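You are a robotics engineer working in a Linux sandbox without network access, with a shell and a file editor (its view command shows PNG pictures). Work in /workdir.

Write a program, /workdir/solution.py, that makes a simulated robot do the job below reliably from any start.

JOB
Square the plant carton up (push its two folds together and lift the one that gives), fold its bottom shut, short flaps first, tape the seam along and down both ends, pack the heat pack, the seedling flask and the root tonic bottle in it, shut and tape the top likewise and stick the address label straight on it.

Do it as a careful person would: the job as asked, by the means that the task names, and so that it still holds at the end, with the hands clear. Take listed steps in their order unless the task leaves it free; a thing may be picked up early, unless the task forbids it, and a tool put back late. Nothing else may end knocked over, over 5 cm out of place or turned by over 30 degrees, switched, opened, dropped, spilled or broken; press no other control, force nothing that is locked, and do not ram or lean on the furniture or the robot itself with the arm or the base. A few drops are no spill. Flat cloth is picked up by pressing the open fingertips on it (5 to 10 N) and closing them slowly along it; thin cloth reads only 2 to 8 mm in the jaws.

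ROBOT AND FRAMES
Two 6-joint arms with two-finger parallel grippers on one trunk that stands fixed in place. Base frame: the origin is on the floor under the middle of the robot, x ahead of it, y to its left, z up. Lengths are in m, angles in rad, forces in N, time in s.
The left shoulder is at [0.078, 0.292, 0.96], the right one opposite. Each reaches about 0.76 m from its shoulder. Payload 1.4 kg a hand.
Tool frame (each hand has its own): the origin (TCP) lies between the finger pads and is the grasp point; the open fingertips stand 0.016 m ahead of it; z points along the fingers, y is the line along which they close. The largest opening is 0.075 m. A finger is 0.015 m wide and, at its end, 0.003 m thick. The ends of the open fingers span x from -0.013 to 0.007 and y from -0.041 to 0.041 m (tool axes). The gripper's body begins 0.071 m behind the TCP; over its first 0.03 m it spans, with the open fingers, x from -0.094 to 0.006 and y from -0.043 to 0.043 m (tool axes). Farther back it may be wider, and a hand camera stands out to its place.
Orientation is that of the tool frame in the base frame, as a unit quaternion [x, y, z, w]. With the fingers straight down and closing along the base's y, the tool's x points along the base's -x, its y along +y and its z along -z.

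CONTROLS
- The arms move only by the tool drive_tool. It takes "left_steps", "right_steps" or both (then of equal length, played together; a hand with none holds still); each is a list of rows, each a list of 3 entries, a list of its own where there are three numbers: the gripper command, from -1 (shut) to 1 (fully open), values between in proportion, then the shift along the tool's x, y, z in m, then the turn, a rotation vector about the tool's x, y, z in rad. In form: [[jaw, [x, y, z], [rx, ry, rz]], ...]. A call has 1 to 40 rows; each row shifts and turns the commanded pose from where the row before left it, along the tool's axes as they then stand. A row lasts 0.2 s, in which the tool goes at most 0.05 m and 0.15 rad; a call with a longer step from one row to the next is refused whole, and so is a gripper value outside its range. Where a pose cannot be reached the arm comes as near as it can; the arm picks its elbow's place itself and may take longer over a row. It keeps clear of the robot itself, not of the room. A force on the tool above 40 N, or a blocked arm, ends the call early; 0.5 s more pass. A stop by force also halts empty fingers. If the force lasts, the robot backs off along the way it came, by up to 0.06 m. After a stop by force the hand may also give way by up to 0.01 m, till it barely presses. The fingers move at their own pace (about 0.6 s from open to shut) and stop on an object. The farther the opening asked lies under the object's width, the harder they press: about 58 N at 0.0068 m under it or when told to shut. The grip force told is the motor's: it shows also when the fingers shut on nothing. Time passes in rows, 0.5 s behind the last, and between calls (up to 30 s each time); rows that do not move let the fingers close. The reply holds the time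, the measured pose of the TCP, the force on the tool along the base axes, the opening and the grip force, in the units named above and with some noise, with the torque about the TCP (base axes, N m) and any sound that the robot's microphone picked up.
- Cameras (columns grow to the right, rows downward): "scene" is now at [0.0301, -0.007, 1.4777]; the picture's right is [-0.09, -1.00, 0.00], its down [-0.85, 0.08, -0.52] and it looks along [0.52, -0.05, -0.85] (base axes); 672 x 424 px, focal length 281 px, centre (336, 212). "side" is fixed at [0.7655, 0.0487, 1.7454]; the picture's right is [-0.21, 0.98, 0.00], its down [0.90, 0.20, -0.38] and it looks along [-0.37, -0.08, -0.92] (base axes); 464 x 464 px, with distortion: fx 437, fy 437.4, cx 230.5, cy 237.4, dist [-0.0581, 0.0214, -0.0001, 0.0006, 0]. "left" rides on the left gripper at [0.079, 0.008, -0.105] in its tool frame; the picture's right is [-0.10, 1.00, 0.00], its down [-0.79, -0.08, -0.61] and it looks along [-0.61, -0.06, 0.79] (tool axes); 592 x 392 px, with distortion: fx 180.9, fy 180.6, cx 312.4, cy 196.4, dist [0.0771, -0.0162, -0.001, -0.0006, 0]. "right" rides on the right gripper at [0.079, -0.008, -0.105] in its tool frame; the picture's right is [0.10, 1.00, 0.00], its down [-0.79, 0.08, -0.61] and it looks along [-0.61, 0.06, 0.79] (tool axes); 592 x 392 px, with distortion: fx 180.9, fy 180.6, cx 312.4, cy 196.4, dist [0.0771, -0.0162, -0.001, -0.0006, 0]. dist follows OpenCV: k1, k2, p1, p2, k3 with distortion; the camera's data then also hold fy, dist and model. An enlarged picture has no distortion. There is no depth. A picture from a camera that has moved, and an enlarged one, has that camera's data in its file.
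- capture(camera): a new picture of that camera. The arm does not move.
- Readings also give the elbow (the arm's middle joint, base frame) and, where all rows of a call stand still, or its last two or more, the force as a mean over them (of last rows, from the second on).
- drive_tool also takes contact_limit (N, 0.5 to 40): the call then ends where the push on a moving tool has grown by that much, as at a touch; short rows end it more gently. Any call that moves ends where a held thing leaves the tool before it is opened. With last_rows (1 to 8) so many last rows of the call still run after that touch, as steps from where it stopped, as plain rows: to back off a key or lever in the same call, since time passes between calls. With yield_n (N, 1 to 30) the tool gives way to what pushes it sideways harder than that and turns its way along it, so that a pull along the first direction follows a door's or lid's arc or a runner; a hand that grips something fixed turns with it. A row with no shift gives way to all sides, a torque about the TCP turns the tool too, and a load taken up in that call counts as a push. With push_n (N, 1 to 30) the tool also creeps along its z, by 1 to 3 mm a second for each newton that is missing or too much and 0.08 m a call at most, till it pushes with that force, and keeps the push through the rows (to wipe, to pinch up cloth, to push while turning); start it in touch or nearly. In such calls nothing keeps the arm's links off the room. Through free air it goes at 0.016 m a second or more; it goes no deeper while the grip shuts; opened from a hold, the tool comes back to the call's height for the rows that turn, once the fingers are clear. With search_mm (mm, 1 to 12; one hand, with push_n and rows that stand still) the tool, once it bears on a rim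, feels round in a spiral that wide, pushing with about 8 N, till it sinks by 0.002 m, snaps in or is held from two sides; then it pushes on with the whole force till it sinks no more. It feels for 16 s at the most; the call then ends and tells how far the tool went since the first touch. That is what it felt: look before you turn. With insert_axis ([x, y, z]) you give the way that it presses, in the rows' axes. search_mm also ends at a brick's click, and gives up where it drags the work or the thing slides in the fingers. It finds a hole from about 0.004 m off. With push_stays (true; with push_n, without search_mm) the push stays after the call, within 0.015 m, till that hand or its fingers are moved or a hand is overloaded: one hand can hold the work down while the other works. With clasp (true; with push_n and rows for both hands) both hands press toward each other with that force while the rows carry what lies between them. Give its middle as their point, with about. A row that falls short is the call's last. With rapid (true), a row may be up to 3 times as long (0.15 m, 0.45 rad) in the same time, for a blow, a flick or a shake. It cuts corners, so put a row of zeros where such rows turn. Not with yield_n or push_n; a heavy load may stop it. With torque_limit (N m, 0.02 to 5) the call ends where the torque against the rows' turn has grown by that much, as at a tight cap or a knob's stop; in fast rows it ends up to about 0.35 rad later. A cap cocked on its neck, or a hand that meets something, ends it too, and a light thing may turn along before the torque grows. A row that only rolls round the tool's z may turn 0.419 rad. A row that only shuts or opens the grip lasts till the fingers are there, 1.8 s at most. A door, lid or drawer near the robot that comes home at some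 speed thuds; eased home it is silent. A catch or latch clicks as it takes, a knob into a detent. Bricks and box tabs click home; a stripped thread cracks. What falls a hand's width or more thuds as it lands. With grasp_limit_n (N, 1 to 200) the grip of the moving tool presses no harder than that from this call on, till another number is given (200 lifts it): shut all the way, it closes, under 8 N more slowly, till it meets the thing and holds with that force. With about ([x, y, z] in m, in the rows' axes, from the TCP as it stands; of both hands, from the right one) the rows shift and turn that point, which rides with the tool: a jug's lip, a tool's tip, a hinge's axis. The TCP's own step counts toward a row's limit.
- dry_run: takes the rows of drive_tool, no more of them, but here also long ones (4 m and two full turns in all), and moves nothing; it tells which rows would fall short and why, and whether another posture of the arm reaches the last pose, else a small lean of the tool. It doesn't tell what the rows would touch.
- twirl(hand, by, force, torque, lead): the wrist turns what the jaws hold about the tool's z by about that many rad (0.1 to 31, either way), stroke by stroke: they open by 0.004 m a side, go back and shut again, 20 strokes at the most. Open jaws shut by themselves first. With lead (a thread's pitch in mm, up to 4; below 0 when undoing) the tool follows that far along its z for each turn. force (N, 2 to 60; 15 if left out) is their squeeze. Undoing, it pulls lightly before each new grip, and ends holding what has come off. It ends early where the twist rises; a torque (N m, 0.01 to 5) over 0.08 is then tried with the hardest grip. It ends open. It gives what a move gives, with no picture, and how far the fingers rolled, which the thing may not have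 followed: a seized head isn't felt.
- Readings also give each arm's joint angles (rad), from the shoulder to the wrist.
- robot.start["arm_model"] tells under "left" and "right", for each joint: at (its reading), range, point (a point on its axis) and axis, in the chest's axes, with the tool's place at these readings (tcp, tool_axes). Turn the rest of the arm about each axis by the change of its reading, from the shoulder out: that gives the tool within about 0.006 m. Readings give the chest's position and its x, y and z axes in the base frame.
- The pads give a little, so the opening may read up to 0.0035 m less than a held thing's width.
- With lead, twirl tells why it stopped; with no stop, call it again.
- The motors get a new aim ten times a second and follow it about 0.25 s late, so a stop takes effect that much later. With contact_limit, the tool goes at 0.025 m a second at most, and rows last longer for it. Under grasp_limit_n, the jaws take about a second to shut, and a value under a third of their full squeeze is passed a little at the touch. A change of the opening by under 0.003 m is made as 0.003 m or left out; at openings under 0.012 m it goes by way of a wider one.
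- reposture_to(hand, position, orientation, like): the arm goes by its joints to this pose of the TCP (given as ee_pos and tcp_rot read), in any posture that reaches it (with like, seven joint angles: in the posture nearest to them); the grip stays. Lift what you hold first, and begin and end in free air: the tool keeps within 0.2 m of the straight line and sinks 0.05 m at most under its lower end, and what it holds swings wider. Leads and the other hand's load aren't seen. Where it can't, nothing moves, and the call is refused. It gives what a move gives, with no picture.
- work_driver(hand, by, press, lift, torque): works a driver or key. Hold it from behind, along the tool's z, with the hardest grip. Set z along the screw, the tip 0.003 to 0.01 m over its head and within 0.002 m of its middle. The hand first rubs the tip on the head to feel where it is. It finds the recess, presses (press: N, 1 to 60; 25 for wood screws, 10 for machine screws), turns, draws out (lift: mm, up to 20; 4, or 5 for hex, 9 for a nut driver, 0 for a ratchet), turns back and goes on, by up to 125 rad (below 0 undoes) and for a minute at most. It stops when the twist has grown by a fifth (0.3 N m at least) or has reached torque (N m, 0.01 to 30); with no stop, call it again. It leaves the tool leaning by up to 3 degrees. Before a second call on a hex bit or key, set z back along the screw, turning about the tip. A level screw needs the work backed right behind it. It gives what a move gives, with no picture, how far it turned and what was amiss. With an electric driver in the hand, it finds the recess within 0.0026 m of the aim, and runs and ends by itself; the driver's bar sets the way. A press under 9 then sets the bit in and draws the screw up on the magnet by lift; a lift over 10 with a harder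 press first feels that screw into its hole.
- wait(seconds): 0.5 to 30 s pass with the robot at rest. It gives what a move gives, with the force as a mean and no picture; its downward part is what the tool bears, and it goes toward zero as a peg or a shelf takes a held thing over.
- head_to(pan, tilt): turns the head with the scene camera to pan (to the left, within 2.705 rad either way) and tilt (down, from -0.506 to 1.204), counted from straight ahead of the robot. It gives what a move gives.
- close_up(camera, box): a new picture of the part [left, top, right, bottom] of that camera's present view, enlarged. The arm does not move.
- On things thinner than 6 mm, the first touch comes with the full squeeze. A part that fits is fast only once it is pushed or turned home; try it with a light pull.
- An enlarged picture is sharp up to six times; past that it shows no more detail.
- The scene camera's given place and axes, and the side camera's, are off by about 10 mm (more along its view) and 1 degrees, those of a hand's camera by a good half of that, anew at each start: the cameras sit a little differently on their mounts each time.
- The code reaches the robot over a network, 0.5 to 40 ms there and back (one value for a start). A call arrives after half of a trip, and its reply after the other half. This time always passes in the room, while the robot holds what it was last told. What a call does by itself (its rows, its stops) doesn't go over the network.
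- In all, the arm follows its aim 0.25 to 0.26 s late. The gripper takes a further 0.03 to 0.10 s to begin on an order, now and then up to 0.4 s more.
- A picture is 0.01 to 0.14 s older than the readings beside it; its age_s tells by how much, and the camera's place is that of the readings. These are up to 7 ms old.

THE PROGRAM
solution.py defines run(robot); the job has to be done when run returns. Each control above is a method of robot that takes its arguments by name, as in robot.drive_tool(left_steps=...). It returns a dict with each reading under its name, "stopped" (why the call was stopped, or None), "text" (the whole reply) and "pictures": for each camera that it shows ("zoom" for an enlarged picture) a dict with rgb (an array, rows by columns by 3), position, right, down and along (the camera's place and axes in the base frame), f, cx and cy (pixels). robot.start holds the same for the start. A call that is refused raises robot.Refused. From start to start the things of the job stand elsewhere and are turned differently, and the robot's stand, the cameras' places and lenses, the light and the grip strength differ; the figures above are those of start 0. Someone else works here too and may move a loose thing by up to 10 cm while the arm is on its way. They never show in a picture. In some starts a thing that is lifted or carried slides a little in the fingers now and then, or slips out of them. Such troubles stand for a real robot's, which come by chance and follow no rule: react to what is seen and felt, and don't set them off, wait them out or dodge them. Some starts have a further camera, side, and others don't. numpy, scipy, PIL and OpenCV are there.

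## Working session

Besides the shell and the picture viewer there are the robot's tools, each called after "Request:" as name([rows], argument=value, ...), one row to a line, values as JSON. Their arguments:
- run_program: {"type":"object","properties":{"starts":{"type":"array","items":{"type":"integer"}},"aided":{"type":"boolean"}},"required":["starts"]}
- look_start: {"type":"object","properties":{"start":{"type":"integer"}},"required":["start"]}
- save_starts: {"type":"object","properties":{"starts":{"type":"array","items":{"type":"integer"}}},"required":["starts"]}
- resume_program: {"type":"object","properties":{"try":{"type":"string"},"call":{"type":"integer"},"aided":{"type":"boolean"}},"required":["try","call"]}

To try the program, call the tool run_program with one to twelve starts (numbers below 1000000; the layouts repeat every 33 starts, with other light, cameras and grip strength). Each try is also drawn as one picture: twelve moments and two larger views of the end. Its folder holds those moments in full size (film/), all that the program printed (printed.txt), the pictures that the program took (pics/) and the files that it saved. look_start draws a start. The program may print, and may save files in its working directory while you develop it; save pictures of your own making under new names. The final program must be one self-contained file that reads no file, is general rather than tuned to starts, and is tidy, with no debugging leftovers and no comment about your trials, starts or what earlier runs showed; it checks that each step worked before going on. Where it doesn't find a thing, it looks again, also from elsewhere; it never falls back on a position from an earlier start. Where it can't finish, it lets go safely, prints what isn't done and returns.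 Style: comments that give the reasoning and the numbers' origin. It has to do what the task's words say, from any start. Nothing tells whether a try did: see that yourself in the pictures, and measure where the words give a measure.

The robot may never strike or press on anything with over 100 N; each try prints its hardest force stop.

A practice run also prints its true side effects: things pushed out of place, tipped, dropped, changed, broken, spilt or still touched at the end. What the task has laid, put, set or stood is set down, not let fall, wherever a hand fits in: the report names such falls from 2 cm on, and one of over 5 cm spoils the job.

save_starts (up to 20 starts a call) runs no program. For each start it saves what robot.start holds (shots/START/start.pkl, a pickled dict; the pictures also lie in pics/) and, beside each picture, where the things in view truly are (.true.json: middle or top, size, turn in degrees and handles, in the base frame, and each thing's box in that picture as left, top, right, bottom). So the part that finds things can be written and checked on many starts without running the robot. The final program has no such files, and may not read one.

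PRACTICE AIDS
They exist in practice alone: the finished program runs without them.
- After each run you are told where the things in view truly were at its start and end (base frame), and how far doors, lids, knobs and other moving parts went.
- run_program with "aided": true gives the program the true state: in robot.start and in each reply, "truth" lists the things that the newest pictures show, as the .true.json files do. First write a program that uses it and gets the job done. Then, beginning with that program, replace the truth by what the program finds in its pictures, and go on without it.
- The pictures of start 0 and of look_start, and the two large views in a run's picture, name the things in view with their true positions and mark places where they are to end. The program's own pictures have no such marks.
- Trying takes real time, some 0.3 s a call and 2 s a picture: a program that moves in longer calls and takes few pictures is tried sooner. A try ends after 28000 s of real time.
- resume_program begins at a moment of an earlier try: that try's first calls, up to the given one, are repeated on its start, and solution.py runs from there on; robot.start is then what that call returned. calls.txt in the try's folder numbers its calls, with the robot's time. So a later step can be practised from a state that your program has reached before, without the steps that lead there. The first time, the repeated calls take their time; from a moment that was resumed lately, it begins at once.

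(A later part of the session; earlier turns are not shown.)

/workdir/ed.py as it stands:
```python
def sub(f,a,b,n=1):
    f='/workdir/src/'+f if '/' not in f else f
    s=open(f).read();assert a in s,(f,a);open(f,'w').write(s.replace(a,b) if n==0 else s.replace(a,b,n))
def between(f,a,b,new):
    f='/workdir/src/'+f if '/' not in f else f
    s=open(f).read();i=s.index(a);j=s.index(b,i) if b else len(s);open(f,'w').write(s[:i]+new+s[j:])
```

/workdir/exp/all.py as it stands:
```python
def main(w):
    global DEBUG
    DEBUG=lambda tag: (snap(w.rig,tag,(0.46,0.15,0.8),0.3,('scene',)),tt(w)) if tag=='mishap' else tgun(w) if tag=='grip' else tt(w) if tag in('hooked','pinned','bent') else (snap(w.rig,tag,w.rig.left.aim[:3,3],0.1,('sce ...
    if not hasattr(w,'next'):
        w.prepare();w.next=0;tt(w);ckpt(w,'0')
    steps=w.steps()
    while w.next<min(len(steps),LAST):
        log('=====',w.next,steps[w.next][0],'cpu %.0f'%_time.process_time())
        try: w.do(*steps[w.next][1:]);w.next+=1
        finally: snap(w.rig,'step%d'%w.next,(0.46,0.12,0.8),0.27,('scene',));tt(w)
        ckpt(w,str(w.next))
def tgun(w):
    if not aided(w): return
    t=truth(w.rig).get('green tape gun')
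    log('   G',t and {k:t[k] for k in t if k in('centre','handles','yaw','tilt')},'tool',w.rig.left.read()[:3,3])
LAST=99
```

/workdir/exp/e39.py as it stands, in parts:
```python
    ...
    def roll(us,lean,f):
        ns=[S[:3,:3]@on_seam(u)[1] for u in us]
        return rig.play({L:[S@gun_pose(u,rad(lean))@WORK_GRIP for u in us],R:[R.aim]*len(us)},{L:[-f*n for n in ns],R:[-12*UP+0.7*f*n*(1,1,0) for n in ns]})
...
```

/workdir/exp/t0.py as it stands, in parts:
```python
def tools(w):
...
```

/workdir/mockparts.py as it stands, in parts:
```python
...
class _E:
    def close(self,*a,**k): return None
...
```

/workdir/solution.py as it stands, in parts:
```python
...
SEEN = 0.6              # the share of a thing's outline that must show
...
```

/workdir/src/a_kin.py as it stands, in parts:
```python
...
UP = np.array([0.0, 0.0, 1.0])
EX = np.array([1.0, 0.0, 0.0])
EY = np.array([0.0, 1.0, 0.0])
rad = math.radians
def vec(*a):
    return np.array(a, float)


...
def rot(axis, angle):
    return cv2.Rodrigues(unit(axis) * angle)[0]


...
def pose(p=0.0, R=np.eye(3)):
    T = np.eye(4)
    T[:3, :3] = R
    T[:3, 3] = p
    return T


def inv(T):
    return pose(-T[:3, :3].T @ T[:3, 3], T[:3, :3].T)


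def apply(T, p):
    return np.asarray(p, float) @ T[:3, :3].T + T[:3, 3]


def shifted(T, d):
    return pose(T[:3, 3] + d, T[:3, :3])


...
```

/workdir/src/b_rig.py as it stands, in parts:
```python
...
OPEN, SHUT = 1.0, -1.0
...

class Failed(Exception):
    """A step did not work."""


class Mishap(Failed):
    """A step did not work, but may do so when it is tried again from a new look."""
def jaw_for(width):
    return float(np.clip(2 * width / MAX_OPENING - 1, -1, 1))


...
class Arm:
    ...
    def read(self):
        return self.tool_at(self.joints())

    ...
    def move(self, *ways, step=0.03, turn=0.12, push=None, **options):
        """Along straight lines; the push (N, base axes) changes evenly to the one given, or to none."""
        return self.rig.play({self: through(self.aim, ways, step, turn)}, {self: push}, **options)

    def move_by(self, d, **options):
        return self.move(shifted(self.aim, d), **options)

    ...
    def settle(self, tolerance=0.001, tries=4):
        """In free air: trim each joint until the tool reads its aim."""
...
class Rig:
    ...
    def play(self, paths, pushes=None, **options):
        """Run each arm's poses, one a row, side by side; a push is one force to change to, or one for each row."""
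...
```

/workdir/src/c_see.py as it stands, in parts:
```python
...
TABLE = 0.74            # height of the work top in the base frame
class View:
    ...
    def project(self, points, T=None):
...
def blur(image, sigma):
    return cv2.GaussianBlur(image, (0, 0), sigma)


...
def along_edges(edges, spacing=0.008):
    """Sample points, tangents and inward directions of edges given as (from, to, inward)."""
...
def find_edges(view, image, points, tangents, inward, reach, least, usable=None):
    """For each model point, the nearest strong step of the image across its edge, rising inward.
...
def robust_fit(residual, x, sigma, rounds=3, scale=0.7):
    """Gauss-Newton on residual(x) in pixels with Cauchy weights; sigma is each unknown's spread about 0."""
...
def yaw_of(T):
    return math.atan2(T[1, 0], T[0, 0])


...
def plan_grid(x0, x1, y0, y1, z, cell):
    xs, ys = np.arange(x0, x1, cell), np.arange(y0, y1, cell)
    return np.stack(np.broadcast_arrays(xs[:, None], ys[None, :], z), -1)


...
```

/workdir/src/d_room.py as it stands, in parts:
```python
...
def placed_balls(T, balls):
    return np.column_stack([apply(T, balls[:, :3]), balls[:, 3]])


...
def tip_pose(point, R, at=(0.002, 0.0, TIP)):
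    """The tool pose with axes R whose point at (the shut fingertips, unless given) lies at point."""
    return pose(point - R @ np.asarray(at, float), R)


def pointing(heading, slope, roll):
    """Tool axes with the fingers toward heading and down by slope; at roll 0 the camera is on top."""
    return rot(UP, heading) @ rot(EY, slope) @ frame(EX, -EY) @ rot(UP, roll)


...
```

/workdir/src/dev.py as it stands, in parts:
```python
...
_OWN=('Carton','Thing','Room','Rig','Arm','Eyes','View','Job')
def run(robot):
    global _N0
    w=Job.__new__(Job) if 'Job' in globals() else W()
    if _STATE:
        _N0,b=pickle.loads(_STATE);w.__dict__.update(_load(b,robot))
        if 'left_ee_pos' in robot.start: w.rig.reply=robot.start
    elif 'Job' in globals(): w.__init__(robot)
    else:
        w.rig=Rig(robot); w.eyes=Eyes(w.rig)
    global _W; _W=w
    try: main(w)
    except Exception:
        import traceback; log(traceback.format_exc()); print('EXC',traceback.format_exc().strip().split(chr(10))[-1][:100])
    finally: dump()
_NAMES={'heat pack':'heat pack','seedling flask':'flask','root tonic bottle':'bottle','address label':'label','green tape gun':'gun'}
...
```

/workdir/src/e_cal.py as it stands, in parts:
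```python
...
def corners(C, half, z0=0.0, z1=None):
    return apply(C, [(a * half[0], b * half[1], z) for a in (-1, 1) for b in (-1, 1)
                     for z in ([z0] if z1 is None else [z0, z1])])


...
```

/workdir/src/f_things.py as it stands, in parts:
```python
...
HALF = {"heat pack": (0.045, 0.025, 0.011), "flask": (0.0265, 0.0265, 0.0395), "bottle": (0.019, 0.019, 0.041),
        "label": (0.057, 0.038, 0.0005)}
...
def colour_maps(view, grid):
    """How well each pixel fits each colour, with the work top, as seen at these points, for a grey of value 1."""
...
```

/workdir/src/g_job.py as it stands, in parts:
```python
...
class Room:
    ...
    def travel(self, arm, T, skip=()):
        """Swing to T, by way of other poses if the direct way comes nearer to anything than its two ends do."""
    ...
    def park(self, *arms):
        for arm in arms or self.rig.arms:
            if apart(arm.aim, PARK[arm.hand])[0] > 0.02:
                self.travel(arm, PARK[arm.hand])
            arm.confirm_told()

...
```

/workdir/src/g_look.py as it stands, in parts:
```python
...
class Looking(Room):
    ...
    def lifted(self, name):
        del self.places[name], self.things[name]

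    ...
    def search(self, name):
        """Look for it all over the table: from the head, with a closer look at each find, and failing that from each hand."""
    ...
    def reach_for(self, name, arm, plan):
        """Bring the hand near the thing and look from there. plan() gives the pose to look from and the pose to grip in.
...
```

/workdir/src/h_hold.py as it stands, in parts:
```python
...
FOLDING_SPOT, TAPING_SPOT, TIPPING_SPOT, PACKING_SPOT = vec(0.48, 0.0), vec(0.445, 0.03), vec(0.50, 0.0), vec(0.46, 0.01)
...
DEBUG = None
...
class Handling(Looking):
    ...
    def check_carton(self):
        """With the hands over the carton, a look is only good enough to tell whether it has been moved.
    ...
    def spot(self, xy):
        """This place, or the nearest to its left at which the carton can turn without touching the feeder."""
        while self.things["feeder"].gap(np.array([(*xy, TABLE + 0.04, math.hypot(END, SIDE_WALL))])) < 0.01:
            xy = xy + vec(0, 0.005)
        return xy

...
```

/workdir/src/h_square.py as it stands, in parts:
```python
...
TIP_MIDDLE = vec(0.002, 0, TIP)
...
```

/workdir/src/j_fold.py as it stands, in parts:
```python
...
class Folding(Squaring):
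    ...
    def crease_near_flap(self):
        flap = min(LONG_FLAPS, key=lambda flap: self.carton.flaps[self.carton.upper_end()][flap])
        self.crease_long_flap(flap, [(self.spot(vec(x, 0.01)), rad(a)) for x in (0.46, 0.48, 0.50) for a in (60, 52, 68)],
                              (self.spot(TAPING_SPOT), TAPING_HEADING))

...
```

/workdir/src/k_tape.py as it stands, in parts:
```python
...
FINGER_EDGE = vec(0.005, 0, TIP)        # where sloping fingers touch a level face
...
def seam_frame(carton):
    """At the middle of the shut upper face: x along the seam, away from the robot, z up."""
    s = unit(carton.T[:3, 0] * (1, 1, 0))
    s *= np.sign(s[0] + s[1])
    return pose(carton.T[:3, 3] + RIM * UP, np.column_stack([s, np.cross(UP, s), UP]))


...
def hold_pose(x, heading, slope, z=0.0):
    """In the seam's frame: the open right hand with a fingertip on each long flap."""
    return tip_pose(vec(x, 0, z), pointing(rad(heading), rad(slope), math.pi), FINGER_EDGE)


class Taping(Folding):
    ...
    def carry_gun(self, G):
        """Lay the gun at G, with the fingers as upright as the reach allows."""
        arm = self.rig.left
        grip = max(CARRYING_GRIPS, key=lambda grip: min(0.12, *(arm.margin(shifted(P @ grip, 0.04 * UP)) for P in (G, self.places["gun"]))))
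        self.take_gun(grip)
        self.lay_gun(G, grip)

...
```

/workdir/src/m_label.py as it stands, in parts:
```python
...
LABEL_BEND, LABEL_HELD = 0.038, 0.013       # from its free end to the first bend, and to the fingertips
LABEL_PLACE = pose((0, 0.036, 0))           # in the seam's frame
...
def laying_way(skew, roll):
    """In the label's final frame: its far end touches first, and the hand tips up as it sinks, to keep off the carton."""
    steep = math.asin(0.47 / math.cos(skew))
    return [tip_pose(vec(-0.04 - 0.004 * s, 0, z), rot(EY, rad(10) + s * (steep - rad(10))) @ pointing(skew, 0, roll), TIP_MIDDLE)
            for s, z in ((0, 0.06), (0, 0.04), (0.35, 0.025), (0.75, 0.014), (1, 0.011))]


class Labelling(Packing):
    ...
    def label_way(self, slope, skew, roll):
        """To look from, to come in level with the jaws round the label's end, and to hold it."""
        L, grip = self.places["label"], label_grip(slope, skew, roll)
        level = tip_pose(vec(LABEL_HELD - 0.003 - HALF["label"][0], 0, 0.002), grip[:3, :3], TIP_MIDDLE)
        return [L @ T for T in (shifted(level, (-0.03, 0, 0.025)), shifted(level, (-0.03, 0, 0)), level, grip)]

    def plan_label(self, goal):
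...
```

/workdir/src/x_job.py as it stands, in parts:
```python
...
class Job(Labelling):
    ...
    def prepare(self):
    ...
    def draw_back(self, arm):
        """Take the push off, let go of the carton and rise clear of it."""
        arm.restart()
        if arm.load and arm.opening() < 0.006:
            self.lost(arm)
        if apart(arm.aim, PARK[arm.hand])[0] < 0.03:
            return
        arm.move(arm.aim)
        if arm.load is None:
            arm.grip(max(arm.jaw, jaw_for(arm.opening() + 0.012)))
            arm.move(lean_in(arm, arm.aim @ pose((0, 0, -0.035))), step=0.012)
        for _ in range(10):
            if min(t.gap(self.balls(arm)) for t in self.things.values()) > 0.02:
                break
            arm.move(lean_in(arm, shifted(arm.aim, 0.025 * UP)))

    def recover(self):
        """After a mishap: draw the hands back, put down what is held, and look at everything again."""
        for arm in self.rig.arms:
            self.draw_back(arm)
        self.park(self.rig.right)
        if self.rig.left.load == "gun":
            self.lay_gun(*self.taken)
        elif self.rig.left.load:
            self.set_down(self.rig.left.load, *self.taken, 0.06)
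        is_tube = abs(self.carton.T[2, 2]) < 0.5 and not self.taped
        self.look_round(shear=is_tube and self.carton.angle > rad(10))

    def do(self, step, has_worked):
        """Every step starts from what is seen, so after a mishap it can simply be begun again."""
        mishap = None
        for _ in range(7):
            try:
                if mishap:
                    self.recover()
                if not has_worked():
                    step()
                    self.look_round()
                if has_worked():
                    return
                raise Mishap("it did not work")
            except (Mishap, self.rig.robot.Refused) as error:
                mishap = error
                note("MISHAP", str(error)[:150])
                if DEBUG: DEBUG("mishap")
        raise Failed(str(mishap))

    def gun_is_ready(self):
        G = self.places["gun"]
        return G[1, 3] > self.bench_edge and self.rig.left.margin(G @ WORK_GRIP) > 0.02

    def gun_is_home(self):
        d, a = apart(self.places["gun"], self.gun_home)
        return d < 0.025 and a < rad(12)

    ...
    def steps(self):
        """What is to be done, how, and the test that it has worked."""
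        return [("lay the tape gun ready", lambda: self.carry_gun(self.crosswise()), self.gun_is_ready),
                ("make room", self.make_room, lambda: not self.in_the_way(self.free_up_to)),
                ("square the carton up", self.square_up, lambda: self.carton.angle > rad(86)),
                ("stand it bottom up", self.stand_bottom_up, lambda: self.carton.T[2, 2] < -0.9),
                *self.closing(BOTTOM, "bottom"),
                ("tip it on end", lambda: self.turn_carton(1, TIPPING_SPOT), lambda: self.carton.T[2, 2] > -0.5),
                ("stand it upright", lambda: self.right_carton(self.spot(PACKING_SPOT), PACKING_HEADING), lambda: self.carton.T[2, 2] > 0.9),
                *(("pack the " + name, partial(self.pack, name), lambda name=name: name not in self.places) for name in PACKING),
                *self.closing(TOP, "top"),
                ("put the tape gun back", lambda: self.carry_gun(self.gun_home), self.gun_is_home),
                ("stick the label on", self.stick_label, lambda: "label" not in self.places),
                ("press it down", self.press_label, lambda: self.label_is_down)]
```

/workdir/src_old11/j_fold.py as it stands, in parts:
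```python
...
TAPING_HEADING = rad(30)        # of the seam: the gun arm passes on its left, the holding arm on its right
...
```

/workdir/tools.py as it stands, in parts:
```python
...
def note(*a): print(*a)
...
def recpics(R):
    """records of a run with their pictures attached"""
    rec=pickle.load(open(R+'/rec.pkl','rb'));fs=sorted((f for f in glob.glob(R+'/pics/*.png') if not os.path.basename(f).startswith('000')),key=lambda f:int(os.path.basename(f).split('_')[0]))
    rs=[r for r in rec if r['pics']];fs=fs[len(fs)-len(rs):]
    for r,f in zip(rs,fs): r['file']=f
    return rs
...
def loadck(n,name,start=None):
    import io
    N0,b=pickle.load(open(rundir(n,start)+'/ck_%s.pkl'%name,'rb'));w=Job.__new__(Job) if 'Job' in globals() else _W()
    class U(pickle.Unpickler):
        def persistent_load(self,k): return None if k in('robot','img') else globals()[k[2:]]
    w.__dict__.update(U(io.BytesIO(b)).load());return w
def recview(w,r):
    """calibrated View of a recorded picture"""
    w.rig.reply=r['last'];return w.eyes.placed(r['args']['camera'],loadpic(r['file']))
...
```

```bash
cd /workdir && python3 - <<'EOF'
from ed import *
sub('j_fold.py','(self.spot(TAPING_SPOT), TAPING_HEADING))','(self.spot(TAPING_SPOT + (0.007, 0)), TAPING_HEADING))')
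EOF
sed -n 140,290p src/k_tape.py; cat src/m_label.py; ./mk exp/all.py 108 15 99
```

```text
        self.rig.left.move(self.seam @ gun_pose(x, z, lean, self.across) @ self.taken[1], step=step, turn=0.07,
                           push=self.seam[:3, :3] @ vec(along, 0, up))
        self.sounds += self.rig.reply.get("heard") or ""
        at = self.roller()
        self.across = np.clip(self.across - 0.6 * at[1], -0.015, 0.015)
        note("steer", vec(x, z, lean, along, up), at, self.rig.reply.get("heard"))
        return at

    def expect_roller(self, is_on_track):
        if not is_on_track or abs(self.roller()[1]) > 0.018:
            raise Mishap("the roller has left the seam")

    def expect_tape(self, stretch, rips):
        """The tape rips off its roll audibly for every 2 cm that are laid."""
        note("rips", stretch, self.sounds.count("rip"))
        if self.sounds.count("rip") >= rips:
            self.taped.add((self.carton.upper_end(), stretch))
        self.sounds = ""
        if (self.carton.upper_end(), stretch) not in self.taped:
            raise Mishap("the tape did not take on the " + stretch)

    def shut_long_flaps(self):
        """Catch both sprung flaps from above. Near their free edges they take less force to hold down."""
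        arm, S = self.rig.right, self.seam

        def at(z):      # steep fingers keep the camera, which hangs under the hand, off the flaps
            return lean_in(arm, S @ hold_pose(0.05, 10, 58, z), apply(S, (0.05, 0, z)))

        arm.jaw, arm.push_at = OPEN, FINGER_EDGE
        self.travel(arm, at(0.09))
        self.check_carton()
        arm.move(at(0.065))
        arm.settle()
        arm.move(at(0.042), step=0.006)
        for z, opening, force in ((0.03, 0.075, 7), (0.015, 0.075, 10), (0.006, 0.05, 12), (0.002, 0.045, 12.5)):
            arm.jaw = jaw_for(opening)
            arm.move(at(z), step=0.005, push=-force * UP)
        self.set_carton(with_flaps(self.carton, LONG_FLAPS, math.pi / 2))
        self.rig.call("wait", seconds=SET_TIME)
        note("shut", apply(inv(S) @ arm.read(), FINGER_EDGE))
        if not -0.009 < apply(inv(S) @ arm.read(), FINGER_EDGE)[2] < 0.015:
            raise Mishap("the long flaps do not shut")

    def hold_aside(self):
        """Swing the holding arm aside to make room for the gun."""
        arm = self.rig.right
        arm.jaw = OPEN
        arm.move(self.seam @ hold_pose(0.05, 62, 27), turn=0.06, push=-11 * UP)
        arm.move(arm.aim, push=-HOLD_PUSH * UP)
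        note("held", apply(inv(self.seam) @ arm.read(), FINGER_EDGE))

    def lift_hold(self):
        arm = self.rig.right
        arm.move(arm.aim, push=-4 * UP)
        arm.move_by(0.05 * UP, step=0.01)

    def tape_first_end(self):
        """Up the near wall and round its edge. The soft arm would spring past the edge, so the push is eased there."""
        r, lean = ROLLER_RADIUS, FIRST_LEAN
        self.across, self.sounds = 0.0, ""
        near = self.seam @ gun_pose(-END - r - 0.025, -TAB, lean)
        self.travel(self.rig.left, near @ self.taken[1])
        self.hold_gun(self.see_grip())
        self.rig.left.move(near @ self.taken[1])
        self.rig.left.settle(0.0015, 3)
        self.steer(-END - r, -TAB, lean, 0, 0)
        wall = self.steer(-END - r, -TAB, lean, 2, 0)[0]
        self.steer(wall, -TAB, lean, 4, 0)
        self.steer(wall, -TAB, lean, WALL_PUSH, DRAG / 2)
        for z in (-0.036, -0.022, -0.008):
            self.expect_roller(self.steer(wall, z, lean, WALL_PUSH, DRAG)[0] < wall + 0.015)
        z = -0.004
        wall = self.steer(wall, z, lean, 2, DRAG)[0]
        while self.steer(wall, z := z + 0.004, lean, 2, DRAG)[0] < wall + 0.008:
            self.expect_roller(z < 0.035)
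        x = edge = wall + r - 0.004        # the grip gives
        while self.steer(x := max(x + 0.004, edge + 0.014), z, lean, DRAG / 2, DRAG)[0] < edge + 0.01:
            self.expect_roller(x < edge + 0.035)
        for force in (1.5, 4, TOP_PUSH):
            self.expect_roller(self.steer(x, r, lean, DRAG / 2, -force)[2] > 0)
        self.steer(edge + 0.045, r, lean, DRAG / 2, -TOP_PUSH)
        self.expect_tape("near end", 2)
        self.see_grip()
        return edge

    def tape_top(self, edge):
        r = ROLLER_RADIUS
        self.lift_hold()
        self.park(self.rig.right)
        for s in np.arange(1, 6) / 5:
            lean = FIRST_LEAN + s * (LAST_LEAN - FIRST_LEAN)
            self.expect_roller(self.steer(edge + 0.04 + s * (2 * END - 0.07), r, lean, DRAG / 2, -TOP_PUSH, 0.008)[2] > -0.004)
        self.expect_tape("top", 4)
        self.see_grip()
        arm, T = self.rig.right, self.seam @ hold_pose(-0.04, 20, 45)
        self.travel(arm, shifted(T, 0.03 * UP))
        arm.settle(0.002)
        arm.move(T, step=0.008, push=-3 * UP)
        arm.move(T, push=-9 * UP)
        arm.move(T, push=-HOLD_PUSH * UP)

    def tape_last_end(self, edge):
        r, lean, x = ROLLER_RADIUS, LAST_LEAN, edge - 0.014
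        self.steer(x, r, lean, DRAG / 2, -TOP_PUSH)
        top = self.steer(x, r, lean, DRAG / 2, -2.5)[2]
        while self.steer(x := x + 0.004, top, lean, DRAG / 2, -2.5)[2] > top - 0.009:
            self.expect_roller(x < edge + 0.04)
        z, x = -0.012, max(x - 0.004, edge + r)
        while (at := self.steer(x, z, lean, -1, -DRAG / 2))[2] > -0.01:
            self.expect_roller((z := z - 0.004) > -0.032)
        sag = max(0.0, z - at[2] - 0.004)
        wall = self.steer(x, z + sag, lean, -3, -DRAG / 2)[0]
        for z in (z, -0.035, -TAB):
            self.expect_roller(self.steer(wall, z + sag, lean, -WALL_PUSH, -DRAG / 2)[0] > wall - 0.015)
        self.steer(wall, -TAB, lean, 0, 0)
        self.steer(wall + 0.02, -TAB + 0.01, rad(-42), 0, 0)
        self.steer(wall + 0.025, 0.06, rad(-25), 0, 0, 0.012)
        self.expect_tape("far end", 1)

    def break_off(self):
        """The gun leaves first, while the other hand still holds the carton against the tape's pull."""
        left, right = self.rig.arms
        left.restart()
        if self.things["carton"].gap(self.balls(left)) < 0.03:
            out = 0.02 * unit(self.seam[:3, :3] @ (self.roller() * (1, 0, 0)))
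            left.move(shifted(left.aim, out + 0.01 * UP), lean_in(left, shifted(left.aim, out + 0.12 * UP)), step=0.012)
        if self.things["carton"].gap(self.balls(right)) < 0.03:
            self.lift_hold()
        if self.is_untaped() and self.carton.flaps[self.carton.upper_end()][FRONT] > SPRUNG:
            self.set_carton(with_flaps(self.carton, LONG_FLAPS, SPRUNG))

    def is_untaped(self):
        return all(end != self.carton.upper_end() for end, _ in self.taped)

    def tape_seam(self):
        self.seam = seam_frame(self.carton)
        try:
            self.shut_long_flaps()
            self.hold_aside()
            edge = self.tape_first_end()
            self.tape_top(edge)
            self.tape_last_end(edge + 2 * END)
        except Mishap:
            self.break_off()
            raise
        self.lift_hold()
        self.park(self.rig.right)


# ------------------------------------------------------------------ the label
# It overhangs its feeder by 0.024 m, sticks at a touch, and bends across its length in thirds. The leaflet shows
# it at mid-length of one long flap, which it all but fills.

LABEL_BEND, LABEL_HELD = 0.038, 0.013       # from its free end to the first bend, and to the fingertips
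LABEL_PLACE = pose((0, 0.036, 0))           # in the seam's frame


def label_grip(slope, skew, roll):
    """In the label's frame: the tool that holds its end bent up by slope, the fingers askew by skew."""
    bend = pose((LABEL_BEND - HALF["label"][0], 0, 0), rot(EY, slope))
    return bend @ tip_pose(vec(LABEL_HELD - LABEL_BEND, 0, 0), pointing(skew, 0, roll), TIP_MIDDLE)


def laying_way(skew, roll):
    """In the label's final frame: its far end touches first, and the hand tips up as it sinks, to keep off the carton."""
    steep = math.asin(0.47 / math.cos(skew))
    return [tip_pose(vec(-0.04 - 0.004 * s, 0, z), rot(EY, rad(10) + s * (steep - rad(10))) @ pointing(skew, 0, roll), TIP_MIDDLE)
            for s, z in ((0, 0.06), (0, 0.04), (0.35, 0.025), (0.75, 0.014), (1, 0.011))]


class Labelling(Packing):
    """The right hand takes the label by its free end, lays it on, and presses it down."""

    def label_way(self, slope, skew, roll):
        """To look from, to come in level with the jaws round the label's end, and to hold it."""
        L, grip = self.places["label"], label_grip(slope, skew, roll)
        level = tip_pose(vec(LABEL_HELD - 0.003 - HALF["label"][0], 0, 0.002), grip[:3, :3], TIP_MIDDLE)
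        return [L @ T for T in (shifted(level, (-0.03, 0, 0.025)), shifted(level, (-0.03, 0, 0)), level, grip)]

    def plan_label(self, goal):
        arm, best = self.rig.right, (-1.0, None)
        for hold in [np.radians((slope, skew, roll)) for skew in (0, 15, -15, 30, -30) for slope in (25, 35, 15, 45, 5, 55) for roll in (90, -90)]:
            room = min(*(self.gap(arm, T, ("arm", "label"), 0.03) for T in self.label_way(*hold)),
                       *(self.gap(arm, goal @ T, ("arm", "label", "carton"), 0.0) for T in laying_way(*hold[1:])))
            best = max(best, (min(room, 0.008), hold), key=lambda b: b[0])
            if room >= 0.008:
                break
        note("label plan", best[0], np.degrees(best[1]))
        return best[1]

    def stick_label(self):
        arm, goal = self.rig.right, seam_frame(self.carton) @ LABEL_PLACE
        arm.jaw, arm.push_at = jaw_for(0.03), TIP_MIDDLE
        self.reach_for("label", arm, lambda: self.label_way(*self.plan_label(goal))[::3])
        hold = self.plan_label(goal)
        way, back = self.label_way(*hold), -self.places["label"][:3, 0]
        self.travel(arm, way[0])
        arm.move(way[1])
        arm.settle()
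        self.lifted("label")
        arm.move(way[2], step=0.008)
        arm.jaw = jaw_for(0.012)
        arm.move(way[3], step=0.005)
        arm.grip(SHUT, 10)
        arm.move(shifted(way[3], 0.01 * UP + 0.015 * back), shifted(way[3], 0.1 * UP + 0.04 * back), step=0.008)
        self.held["right"] = placed_balls(inv(label_grip(*hold) @ pose()), np.array([(x, y, -0.3 * (x + 0.02), 0.01) for x in (0, 0.055) for y in (-0.03, 0.03)]))
        way = [goal @ T for T in laying_way(*hold[1:])]
        self.travel(arm, shifted(way[0], 0.03 * UP))
        arm.move(way[0])
        arm.settle()
        if DEBUG: DEBUG("hover")
        arm.move(*way[1:], step=0.005)
        arm.grip(jaw_for(0.008))
        self.held["right"] = np.zeros((0, 4))
        back = -goal[:3, 0]
        arm.move(shifted(way[-1], 0.03 * back), step=0.005)
        arm.move_by(0.03 * back + 0.04 * UP)

    def press_label(self):
        """Dab it down all over; a stroke would drag the light carton along."""
        arm, goal = self.rig.right, seam_frame(self.carton) @ LABEL_PLACE
        for opening in (0.0, 0.046):
            arm.jaw, arm.push_at = jaw_for(opening), FINGER_EDGE
            spots = [goal @ hold_pose(x, 0, 55) for x in np.linspace(0.048, -0.048, 6)]
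            self.travel(arm, shifted(spots[0], 0.025 * UP))
            self.rig.play({arm: [shifted(T, z * UP) for T in spots for z in (0.015, 0.004, 0, 0, 0, 0.004, 0.015)]},
                          {arm: [-force * UP for _ in spots for force in (0, 0, 4, 7, 7, 2, 0)]})
        arm.move_by(0.03 * UP)
        self.label_is_down = True
resume try runs/108_start99 call 607
```

Request:
resume_program(try="runs/108_start99", call=607, aided=true)

```text
start 99: the program ran to its end; ended at 1248 s after 174 calls; force stops 0; side effects: none; picture: runs/110_start99/film.png
truly, at the start (base frame, m): plant carton middle [0.399, 0.044, 0.742], turned -78.0 degrees; heat pack middle [0.641, 0.237, 0.751], turned 24.0 degrees; plant carton inside top [0.351, 0.033, 0.818], turned -78.0 degrees; seedling flask middle [0.361, 0.239, 0.779], turned -95.0 degrees; root tonic bottle middle [0.454, 0.222, 0.781], turned 152.0 degrees; address label middle [0.423, -0.307, 0.815], turned -109.0 degrees; plant carton back bottom flap middle [0.339, -0.122, 0.751], turned to 0.0 degrees (shut 90.0, open 0.0); plant carton front bottom flap middle [0.308, 0.024, 0.742], turned to 0.0 degrees (shut 90.0, open 0.0); plant carton back wall middle [0.431, -0.103, 0.751], turned to 178.0 degrees (shut 90.0, open 0.0); plant carton left bottom flap middle [0.304, 0.059, 0.748], turned to 0.0 degrees (shut 90.0, open 0.0); plant carton left wall middle [0.392, 0.078, 0.748], turned to 2.0 degrees (shut 90.0, open 0.0); plant carton left top flap middle [0.48, 0.097, 0.748], turned to 0.0 degrees (shut 90.0, open 0.0); green tape gun middle [0.492, 0.387, 0.769], turned 1.0 degrees; plant carton front top flap middle [0.491, 0.063, 0.742], turned to 0.0 degrees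 (shut 90.0, open 0.0); plant carton back top flap middle [0.522, -0.083, 0.751], turned to 0.0 degrees (shut 90.0, open 0.0); label feeder middle [0.447, -0.315, 0.777], turned -109.0 degrees
truly, at the end (base frame, m): plant carton middle [0.494, -0.045, 0.797], turned -146.0 degrees; heat pack middle [0.391, -0.001, 0.758], turned -147.0 degrees; seedling flask middle [0.474, -0.003, 0.783], turned 56.0 degrees; root tonic bottle middle [0.441, 0.056, 0.784], turned 122.0 degrees; address label middle [0.441, 0.057, 0.855], turned -58.0 degrees; label feeder middle [0.447, -0.315, 0.777], turned -109.0 degrees; pot deck middle [0.518, -0.595, 0.754], turned -2.0 degrees; green tape gun middle [0.499, 0.387, 0.769], turned 2.0 degrees; parts block middle [0.408, -0.82, 0.748], turned -90.0 degrees
truly, parts that move: plant carton back bottom flap turns from 90 (shut) to 0 (open) degrees: 0 at the start, 0 to 90.1 on the way, 90 at the end; plant carton front bottom flap turns from 90 (shut) to 0 (open) degrees: 0 at the start, 0 to 90.1 on the way, 90 at the end; plant carton back wall turns from 90 (shut) to 0 (open) degrees: 178 at the start, 87.7 to 178 on the way, 87.8 at the end; plant carton left bottom flap turns from 90 (shut) to 0 (open) degrees: 0 at the start, 0 to 89.8 on the way, 89.7 at the end; plant carton left wall turns from 90 (shut) to 0 (open) degrees: 2 at the start, 2 to 92.3 on the way, 92.2 at the end; plant carton left top flap turns from 90 (shut) to 0 (open) degrees: 0 at the start, 0 to 91.7 on the way, 91.5 at the end; plant carton front top flap turns from 90 (shut) to 0 (open) degrees: 0 at the start, 0 to 90.4 on the way, 90.4 at the end; plant carton back top flap turns from 90 (shut) to 0 (open) degrees: 0 at the start, -1.1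 to 90.4 on the way, 90.3 at the end
```

```bash
cd /workdir; ./dg 110 | cut -c1-200; grep "rolled\|crease (\|rips\|shut \[\|=====" runs/110_start99/log.txt | cut -c1-120; ./mont 3 400 runs/110_start99/s_*step17.png runs/110_start99/s_*step19.png runs/110_start99/s_*step20.png
```

```text
start99: 
===== 15 crease the top's near flap cpu 0
[607] crease (array([0.46, 0.01]), 1.0471975511965976) 0.008631258132256524
[607] crease (array([0.46, 0.01]), 0.9075712110370514) 0.008631258132256783
[607] crease (array([0.46, 0.01]), 1.1868238913561442) 0.014496854093161501
[614] rolled (np.float64(0.0010093519734815436), np.float64(0.03662924723351961))
===== 16 shut and tape the top cpu 3
[648] shut [ 0.0483  0.0128 -0.0033]
[670] rips near end 6
[679] rips top 7
[704] rips far end 2
===== 17 put the tape gun back cpu 14
===== 18 stick the label on cpu 16
===== 19 press it down cpu 18
```

View /tmp/a.png

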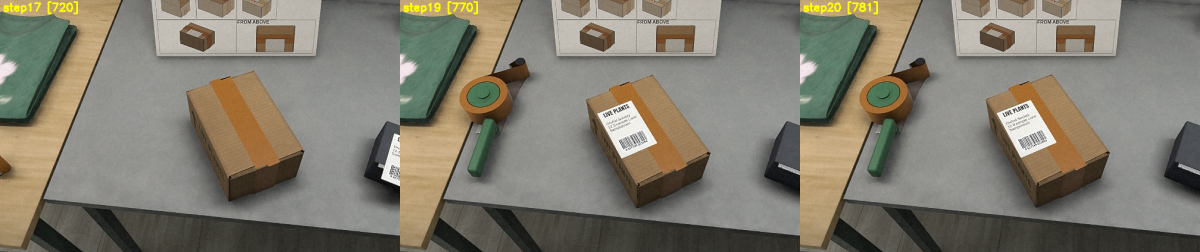

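```bash
cd /workdir && ./mont 1 1200 runs/110_start99/s_*hover.png; awk '/===== 18/,0' runs/110_start99/log.txt | grep -v "   I\|   T" | cut -c1-150 | head; grep -n "def find_edges" -A22 src/c_see.py; grep -n "def along_edges" -A10 src/c_see.py; grep -n "def robust_fit" -A14 src/*.py | cut -d- -f3-
```

```text
===== 18 stick the label on cpu 16
[748] label plan 0.008 [35.  0. 90.]
[750] see label right [ 0.4047 -0.3036] -19.31208845733859 share 0.99 moved 0.0086
[750] label plan 0.008 [35.  0. 90.]
[768] carton False [0.4408 0.0238 0.7973] 91.78520240888857 [32145] fill 0.924 off 0.0219
[769] see gun scene [0.3923 0.3676] 2.5985114281499047 share 0.89 moved 0.0001
CKPT 19 770
===== 19 press it down cpu 18
[779] carton False [0.442  0.0238 0.7973] 91.78520240888857 [30680] fill 0.920 off 0.0012
[780] see gun scene [0.3922 0.3677] 2.5432136411789803 share 0.88 moved 0.0002
88:def find_edges(view, image, points, tangents, inward, reach, least, usable=None):
89-    """For each model point, the nearest strong step of the image across its edge, rising inward.
90-
91-    Returns which points found one, where (pixels), and the edge's normal in the picture.
92-    """
93-    uv = view.project(points)
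94-    t = view.project(points + 1e-3 * tangents) - uv
95-    t /= np.maximum(np.linalg.norm(t, axis=1, keepdims=True), 1e-9)
96-    normal = np.column_stack([-t[:, 1], t[:, 0]])
97-    normal *= np.where(np.sum((view.project(points + 1e-3 * inward) - uv) * normal, 1) < 0, -1, 1)[:, None]
98-    s = np.arange(-reach - 1.5, reach + 1.51, 0.5)
99-    grid = (uv[:, None] + s[None, :, None] * normal[:, None]).astype(np.float32)
100-    profile = sum(cv2.remap(image, *np.moveaxis(grid + k * t[:, None].astype(np.float32), 2, 0), cv2.INTER_LINEAR)
101-                  for k in (-1, 0, 1)) / 3
102-    rise = profile[:, 4:] - profile[:, :-4]
103-    s = s[2:-2]
104-    best = np.argmax((rise * (1 - 0.5 * (s / (reach + 0.5)) ** 2))[:, 1:-1], 1) + 1
105-    rows = np.arange(len(uv))
106-    a, b, c = rise[rows, best - 1], rise[rows, best], rise[rows, best + 1]
107-    peak = s[best] + 0.25 * np.clip((a - c) / np.minimum(a - 2 * b + c, -1e-6), -1, 1)
108-    found = uv + peak[:, None] * normal
109-    ok = (b > least) & np.all((grid[:, [0, -1]] > 1) & (grid[:, [0, -1]] < view.size - 2), (1, 2))
110-    if usable is not None:
76:def along_edges(edges, spacing=0.008):
77-    """Sample points, tangents and inward directions of edges given as (from, to, inward)."""
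78-    points, tangents, inward = [], [], []
79-    for a, b, inside in edges:
80-        a, b = np.asarray(a, float), np.asarray(b, float)
81-        n = max(2, int(np.linalg.norm(b - a) / spacing))
82-        points += [a + (b - a) * (i + 0.5) / n for i in range(n)]
83-        tangents += [unit(b - a)] * n
84-        inward += [np.asarray(inside, float)] * n
85-    return np.array(points), np.array(tangents), np.array(inward)
86-
src/c_see.py:115:def robust_fit(residual, x, sigma, rounds=3, scale=0.7):
    """Gauss-Newton on residual(x) in pixels with Cauchy weights; sigma is each unknown's spread about 0."""
    x, sigma = np.array(x, float), np.asarray(sigma, float)
    for _ in range(rounds):
        r = residual(x)
        J = np.column_stack([(residual(x + e) - r) / 1e-5 for e in np.eye(len(x)) * 1e-5])
        for _ in range(4):
            w = 1 / (1 + (r / scale) ** 2) / scale ** 2
            step = -np.linalg.solve(J.T @ (J * w[:, None]) + np.diag(sigma ** -2), J.T @ (w * r) + x / sigma ** 2)
            x, r = x + step, r + J @ step
    return x


def nudged(T, x):
    """T shifted by x[:3] and turned by x[3:6] in its own axes."""
```

View /tmp/a.png

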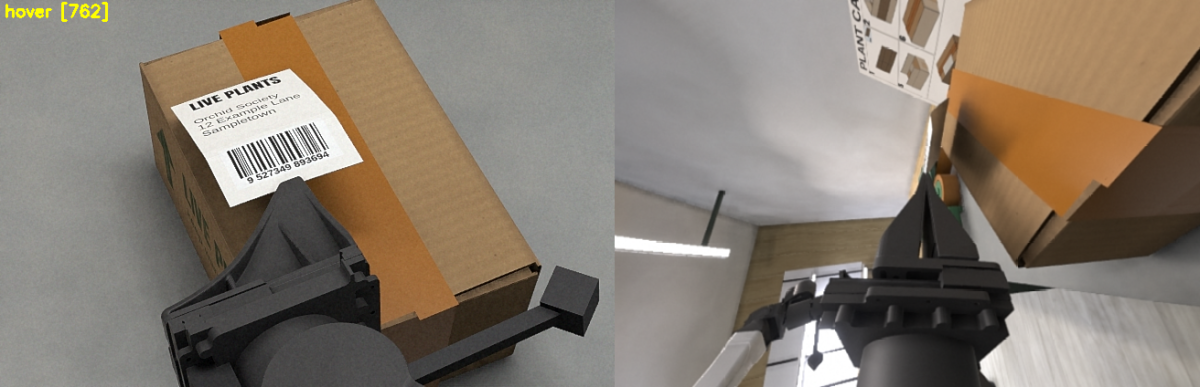

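```bash
cd /workdir && cp -r src src_old14 && python3 - <<'EOF'
from ed import *
import re,glob
between('m_label.py','def label_grip(slope, skew, roll):','def laying_way','''def end_grip(skew, roll):
    """The tool in the frame of the label's held third, which lies at its first bend."""
    return tip_pose(vec(LABEL_HELD - LABEL_BEND, 0, 0), pointing(skew, 0, roll), TIP_MIDDLE)


def label_grip(slope, skew, roll):
    """In the label's frame: the tool that holds its end bent up by slope, the fingers askew by skew."""
    return pose((LABEL_BEND - HALF["label"][0], 0, 0), rot(EY, slope)) @ end_grip(skew, roll)


def drooping_outline(B, bends):
    """Points, tangents and inward directions round the label whose held third lies in the frame B."""
    spine = np.cumsum([-LABEL_BEND * EX] + [LABEL_BEND * rot(EY, a) @ EX for a in np.cumsum((0, *bends))], 0)
    ring = apply(B, np.vstack([spine + HALF["label"][1] * EY, spine[::-1] - HALF["label"][1] * EY]))
    return along_edges([(a, b, ring.mean(0) - (a + b) / 2) for a, b in zip(ring, np.roll(ring, 1, 0))], 0.0045)


def fit_label(view, B, droop):
    """How the label has shifted and turned in its plane from the frame B, and the share of its outline that shows."""
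    white = colour_maps(view, plan_grid(0.3, 0.65, -0.2, 0.2, TABLE, 0.01))["white"]
    scale = view.f[0] / np.linalg.norm(B[:3, 3] - view.T[:3, 3])
    white = blur(cv2.morphologyEx(white, cv2.MORPH_CLOSE, np.ones((int(0.003 * scale) * 2 + 1,) * 2)), 0.7)     # without its print

    def made(x):
        return drooping_outline(B @ pose((x[0], x[1], 0), rot(UP, x[2])), x[3:] + droop)

    def fit(x):
        for reach in (0.012, 0.006, 0.003, 0.0015):
            ok, found, normal = find_edges(view, white, *made(x), max(1.5, reach * scale), 0.15)
            x = robust_fit(lambda x: np.sum((view.project(made(x)[0]) - found) * normal, 1)[ok],
                           x, (0.01, 0.01, 0.2, 0.001 + droop, 0.001 + droop), scale=max(0.5, reach * scale / 3))
        return pose((x[0], x[1], 0), rot(UP, x[2])), ok.mean()

    return max((fit(vec(0, 0.02 * turn, turn, 0, 0)) for turn in (0, -0.2, 0.2)), key=lambda fit: fit[1])


''')
between('m_label.py','    def stick_label(self):',None,'''    def take_label(self, goal):
        arm = self.rig.right
        arm.jaw, arm.push_at = jaw_for(0.03), TIP_MIDDLE
        self.reach_for("label", arm, lambda: self.label_way(*self.plan_label(goal))[::3])
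        self.label_hold = self.plan_label(goal)
        way, back = self.label_way(*self.label_hold), -self.places["label"][:3, 0]
        self.travel(arm, way[0])
        arm.move(way[1])
        arm.settle()
        arm.move(way[2], step=0.008)
        arm.jaw = jaw_for(0.012)
        arm.move(way[3], step=0.005)
        arm.grip(SHUT, 10)
        self.lifted("label")
        arm.load = "label"
        self.held["right"] = placed_balls(inv(label_grip(*self.label_hold)),
                                          np.array([(x, y, -0.3 * (x + 0.02), 0.01) for x in (0, 0.055) for y in (-0.03, 0.03)]))
        arm.move(shifted(way[3], 0.01 * UP + 0.015 * back), shifted(way[3], 0.1 * UP + 0.04 * back), step=0.008)

    def see_label(self, B, droop):
        view = self.eyes.close(corners(B @ pose((LABEL_BEND / 2, 0, 0)), (0.09, 0.08)))
        shift, share = fit_label(view, B, droop)
        note("label", shift[:2, 3], math.degrees(yaw_of(shift)), "share %.2f" % share)
        return shift if share > SEEN else None

    def stick_label(self):
        """A look at the label in the fingers tells how to aim, for it cannot be moved once it has touched."""
        arm, goal = self.rig.right, seam_frame(self.carton) @ LABEL_PLACE
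        if arm.load is None:
            if "label" not in self.places:
                self.search("label")
            self.take_label(goal)
        way, grip = [goal @ T for T in laying_way(*self.label_hold[1:])], end_grip(*self.label_hold[1:])
        self.travel(arm, shifted(way[0], 0.03 * UP))
        self.check_carton()
        arm.move(way[0])
        arm.settle()
        if DEBUG: DEBUG("hover")
        shift = self.see_label(arm.read() @ inv(grip), LABEL_DROOP)
        arm.load, self.held["right"] = None, np.zeros((0, 4))
        if shift is None:
            raise Mishap("the label is not in the jaws")
        way = [T @ inv(grip) @ inv(shift) @ grip for T in way]
        arm.move(way[0])
        arm.settle()
        arm.move(*way[1:], step=0.005)
        arm.grip(jaw_for(0.008))
        back = -goal[:3, 0]
        arm.move(shifted(way[-1], 0.03 * back), step=0.005)
        arm.move_by(0.03 * back + 0.04 * UP)

    def label_on_carton(self):
        """Its frame there, or None."""
        if "label" in self.places or self.rig.right.load:
            return None
        to_bend = pose((LABEL_BEND - HALF["label"][0], 0, 0))
        B = seam_frame(self.carton) @ LABEL_PLACE @ to_bend
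        shift = self.see_label(B, 0.0)
        return None if shift is None else B @ shift @ inv(to_bend)

    def press_label(self):
        """Dab it down all over; a stroke would drag the light carton along."""
        arm, L = self.rig.right, self.label_on_carton()
        if L is None:
            raise Mishap("the label does not show on the carton")
        for opening in (0.0, 0.046):
            arm.jaw, arm.push_at = jaw_for(opening), FINGER_EDGE
            spots = [L @ hold_pose(x, 0, 55) for x in np.linspace(0.048, -0.048, 6)]
            self.travel(arm, shifted(spots[0], 0.025 * UP))
            self.rig.play({arm: [shifted(T, z * UP) for T in spots for z in (0.015, 0.004, 0, 0, 0, 0.004, 0.015)]},
                          {arm: [-force * UP for _ in spots for force in (0, 0, 4, 7, 7, 2, 0)]})
        arm.move_by(0.03 * UP)
        self.label_is_down = True
''')
sub('m_label.py','LABEL_PLACE = ','LABEL_DROOP = rad(10)                       # at each bend, when it is held by one end\nLABEL_PLACE = ')
sub('x_job.py','lambda: "label" not in self.places)','lambda: self.label_on_carton() is not None)')
sub('x_job.py','if arm.load and arm.opening() < 0.006:','if arm.load not in (None, "label") and arm.opening() < 0.006:')
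sub('x_job.py','''    def recover(self):
        """After a mishap: draw the hands back, put down what is held, and look at everything again."""
''','''    def let_go(self):
        """Draw the hands back and put down what the left one holds."""
''')
sub('x_job.py','''        is_tube = abs''','''
    def recover(self):
        self.let_go()
        is_tube = abs''')
open('src/z_run.py','w').write('''

def run(robot):
    job = Job(robot)
    steps = job.steps()
    try:
        job.prepare()
        while steps:
            job.do(*steps[0][1:])
            del steps[0]
    except (Mishap, robot.Refused) as error:
        print("Stopped, as %s. Not done: %s." % (error, "; ".join(name for name, _, _ in steps)))
        job.give_up()
''')
sub('x_job.py','''    def gun_is_ready(self):''','''    def give_up(self):
        """Leave the place as tidy as may be, with the hands clear."""
        try:
            self.let_go()
            if self.gun_home is not None and not self.gun_is_home():
                self.carry_gun(self.gun_home)
            self.park()
        except (Mishap, self.rig.robot.Refused) as error:
            print("Could not tidy up, as %s." % error)

    def gun_is_ready(self):''')
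sub('b_rig.py','''class Failed(Exception):
    """A step did not work."""


class Mishap(Failed):''','class Mishap(Exception):')
sub('x_job.py','raise Failed(str(mishap))','raise mishap')
for f in glob.glob('src/[a-y]_*.py'):
    s=open(f).read();open(f,'w').write(re.sub(r'\bFailed\b','Mishap',s))
s=open('src/dev.py').read()
if 'Failed=Mishap' not in s: open('src/dev.py','a').write('Failed=Mishap\n')
EOF
grep -n "Failed" tools.py mockparts.py mj | cut -c1-120; sed -n 1,12p tools.py | cut -c1-160; cat mockparts.py | cut -c1-200; ./tl 110 99 760 768 | cut -c1-120
```

```text
mj:17:        except Failed as e: err=' FAILED '+str(e)+' @'+'>'.join(f.name for f in traceback.extract_tb(e.__traceback
import json,glob,pickle,os,sys
TOLD=0.03
for _f in ("/tmp/a.png","/tmp/b.png"):
    if os.path.exists(_f): os.remove(_f)
for f in sorted(glob.glob('/workdir/src/[a-d]_*.py'))+sorted(glob.glob('/workdir/src/[e-y]_*.py')): exec(compile(open(f).read(),f,'exec'))
np.set_printoptions(precision=4,suppress=True,linewidth=170)
def lastrun(k=1): return sorted(glob.glob('/workdir/runs/*'),key=lambda s:int(s.split('/')[-1].split('_')[0]))[-k]
def rundir(n): return glob.glob('/workdir/runs/%03d_*'%n)[0]
def loadpic(f):
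    d=json.load(open(f[:-4]+'.json')); d['rgb']=cv2.imread(f)[:,:,::-1].copy(); return d
def save(im,f='/tmp/a.png'): cv2.imwrite(f,im[:,:,::-1] if im.ndim==3 else im)
def ortho(v,x0,x1,y0,y1,z,res=0.0005,grid=0.05):
def _see(self,shear=False):
    return 0.0
Job.see_carton=_see
Job.see_thing=lambda self,*a:0.0
def see_flat(eyes):
    C=_MW.carton.as_flat();return vec(C[0,3],C[1,3],math.atan2(C[1,0],C[0,0])),None
def note(*a): NOTES.append(' '.join(str(np.round(x,3)) if isinstance(x,(float,np.ndarray)) else str(x) for x in a))
def _pick(self,arm,name,grip,width,force):
    arm.jaw=SHUT;arm.load,self.taken=name,(self.places[name],grip);self.lifted(name)
Job.pick_up=_pick
Job.gun_home=None
Job.free_up_to=9;Job.label_is_down=False;Job.search=lambda *a:None
Job.see_grip=lambda self:self.taken[1]
Job.expect_tape=lambda self,s,n:self.taped.add((self.carton.upper_end(),s))
Job.check_carton=lambda self:None
fit_flat=lambda view,guess,usable=None:guess
covered=lambda *a:np.zeros(1,bool)
class _E:
    def close(self,*a,**k): return None
_MW0=None
def _see(self,shear=False):
    while 'heat pack' in self.things and self.carton.angle<0.1 and self.things['carton'].gap(self.things['heat pack'].shell())<0: self.set_carton(self.carton.changed((-0.003,0)))
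    return 0.0
Job.see_carton=_see
760  r1 0.377 0.044 0.941 F[-4,-5,5] o0 C 0.500 -0.042 0.797 y-150 t90 
762 capture C 0.500 -0.042 0.797 y-150 t90 
763  r10 0.381 0.050 0.901 F[-2,-1,-3] o0 C 0.500 -0.041 0.797 y-150 t90 
764  r1 0.380 0.049 0.900 F[-1,-1,-2] o8 C 0.500 -0.042 0.797 y-150 t90 
765  r6 0.353 0.031 0.892 F[3,4,-2] o8 C 0.493 -0.046 0.797 y-146 t90 
766  r2 0.325 0.019 0.933 F[4,4,-4] o8 C 0.493 -0.046 0.797 y-146 t90 
767  r31 0.260 -0.562 1.014 F[3,-1,0] o8 C 0.493 -0.046 0.797 y-146 t90 
```

```bash
cd /workdir && cat >> mockparts.py <<'EOF'
Job.see_label=lambda self,B,droop:np.eye(4)
EOF
sed -i 's/except Failed/except Mishap/' mj; cat > /tmp/c.py <<'EOF'
exec(open('/workdir/tools.py').read())
w=loadck(110,'18',99);rs=recpics('/workdir/runs/110_start99');ims=[]
grip=end_grip(0,rad(90))
for n,droop in((761,rad(10)),(770,0.0),(781,0.0)):
    r=next(r for r in rs if r['n']==n);v=recview(w,r)
    if droop: B=w.rig.right.read()@inv(grip)
    else: w2=loadck(110,'19',99);B=seam_frame(w2.carton)@LABEL_PLACE@pose((LABEL_BEND-HALF['label'][0],0,0))
    for D in(pose(),pose((0.006,-0.006,0),rot(UP,0.2)),pose((-0.008,0,0),rot(UP,-0.3))):
        S,share=fit_label(v,B@D,droop);S=D@S;print(n,S[:2,3],math.degrees(yaw_of(S)),share)
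    im=v.rgb[:,:,::-1].copy()
    for p in v.project(drooping_outline(B@S,vec(droop,droop))[0]): cv2.circle(im,(int(p[0]),int(p[1])),2,(0,0,255),-1)
    ims.append(cv2.resize(im,(450,284)))
cv2.imwrite('/tmp/a.png',np.hstack(ims))
EOF
python3 /tmp/c.py
```

```text
761 [0.0063 0.0037] -0.9207024401046517 0.975
761 [0.0063 0.0037] -0.915766223002133 0.975
761 [0.0063 0.0037] -0.9246541401202745 0.975
770 [0.0088 0.0016] -0.8691236114878393 1.0
770 [0.0088 0.0016] -0.8675738551822159 1.0
770 [0.0088 0.0016] -0.873833410137832 1.0
781 [0.0105 0.0019] -0.8893808556156086 1.0
781 [0.0105 0.0019] -0.8858393942750323 1.0
781 [0.0105 0.0019] -0.8919876946928644 1.0
```

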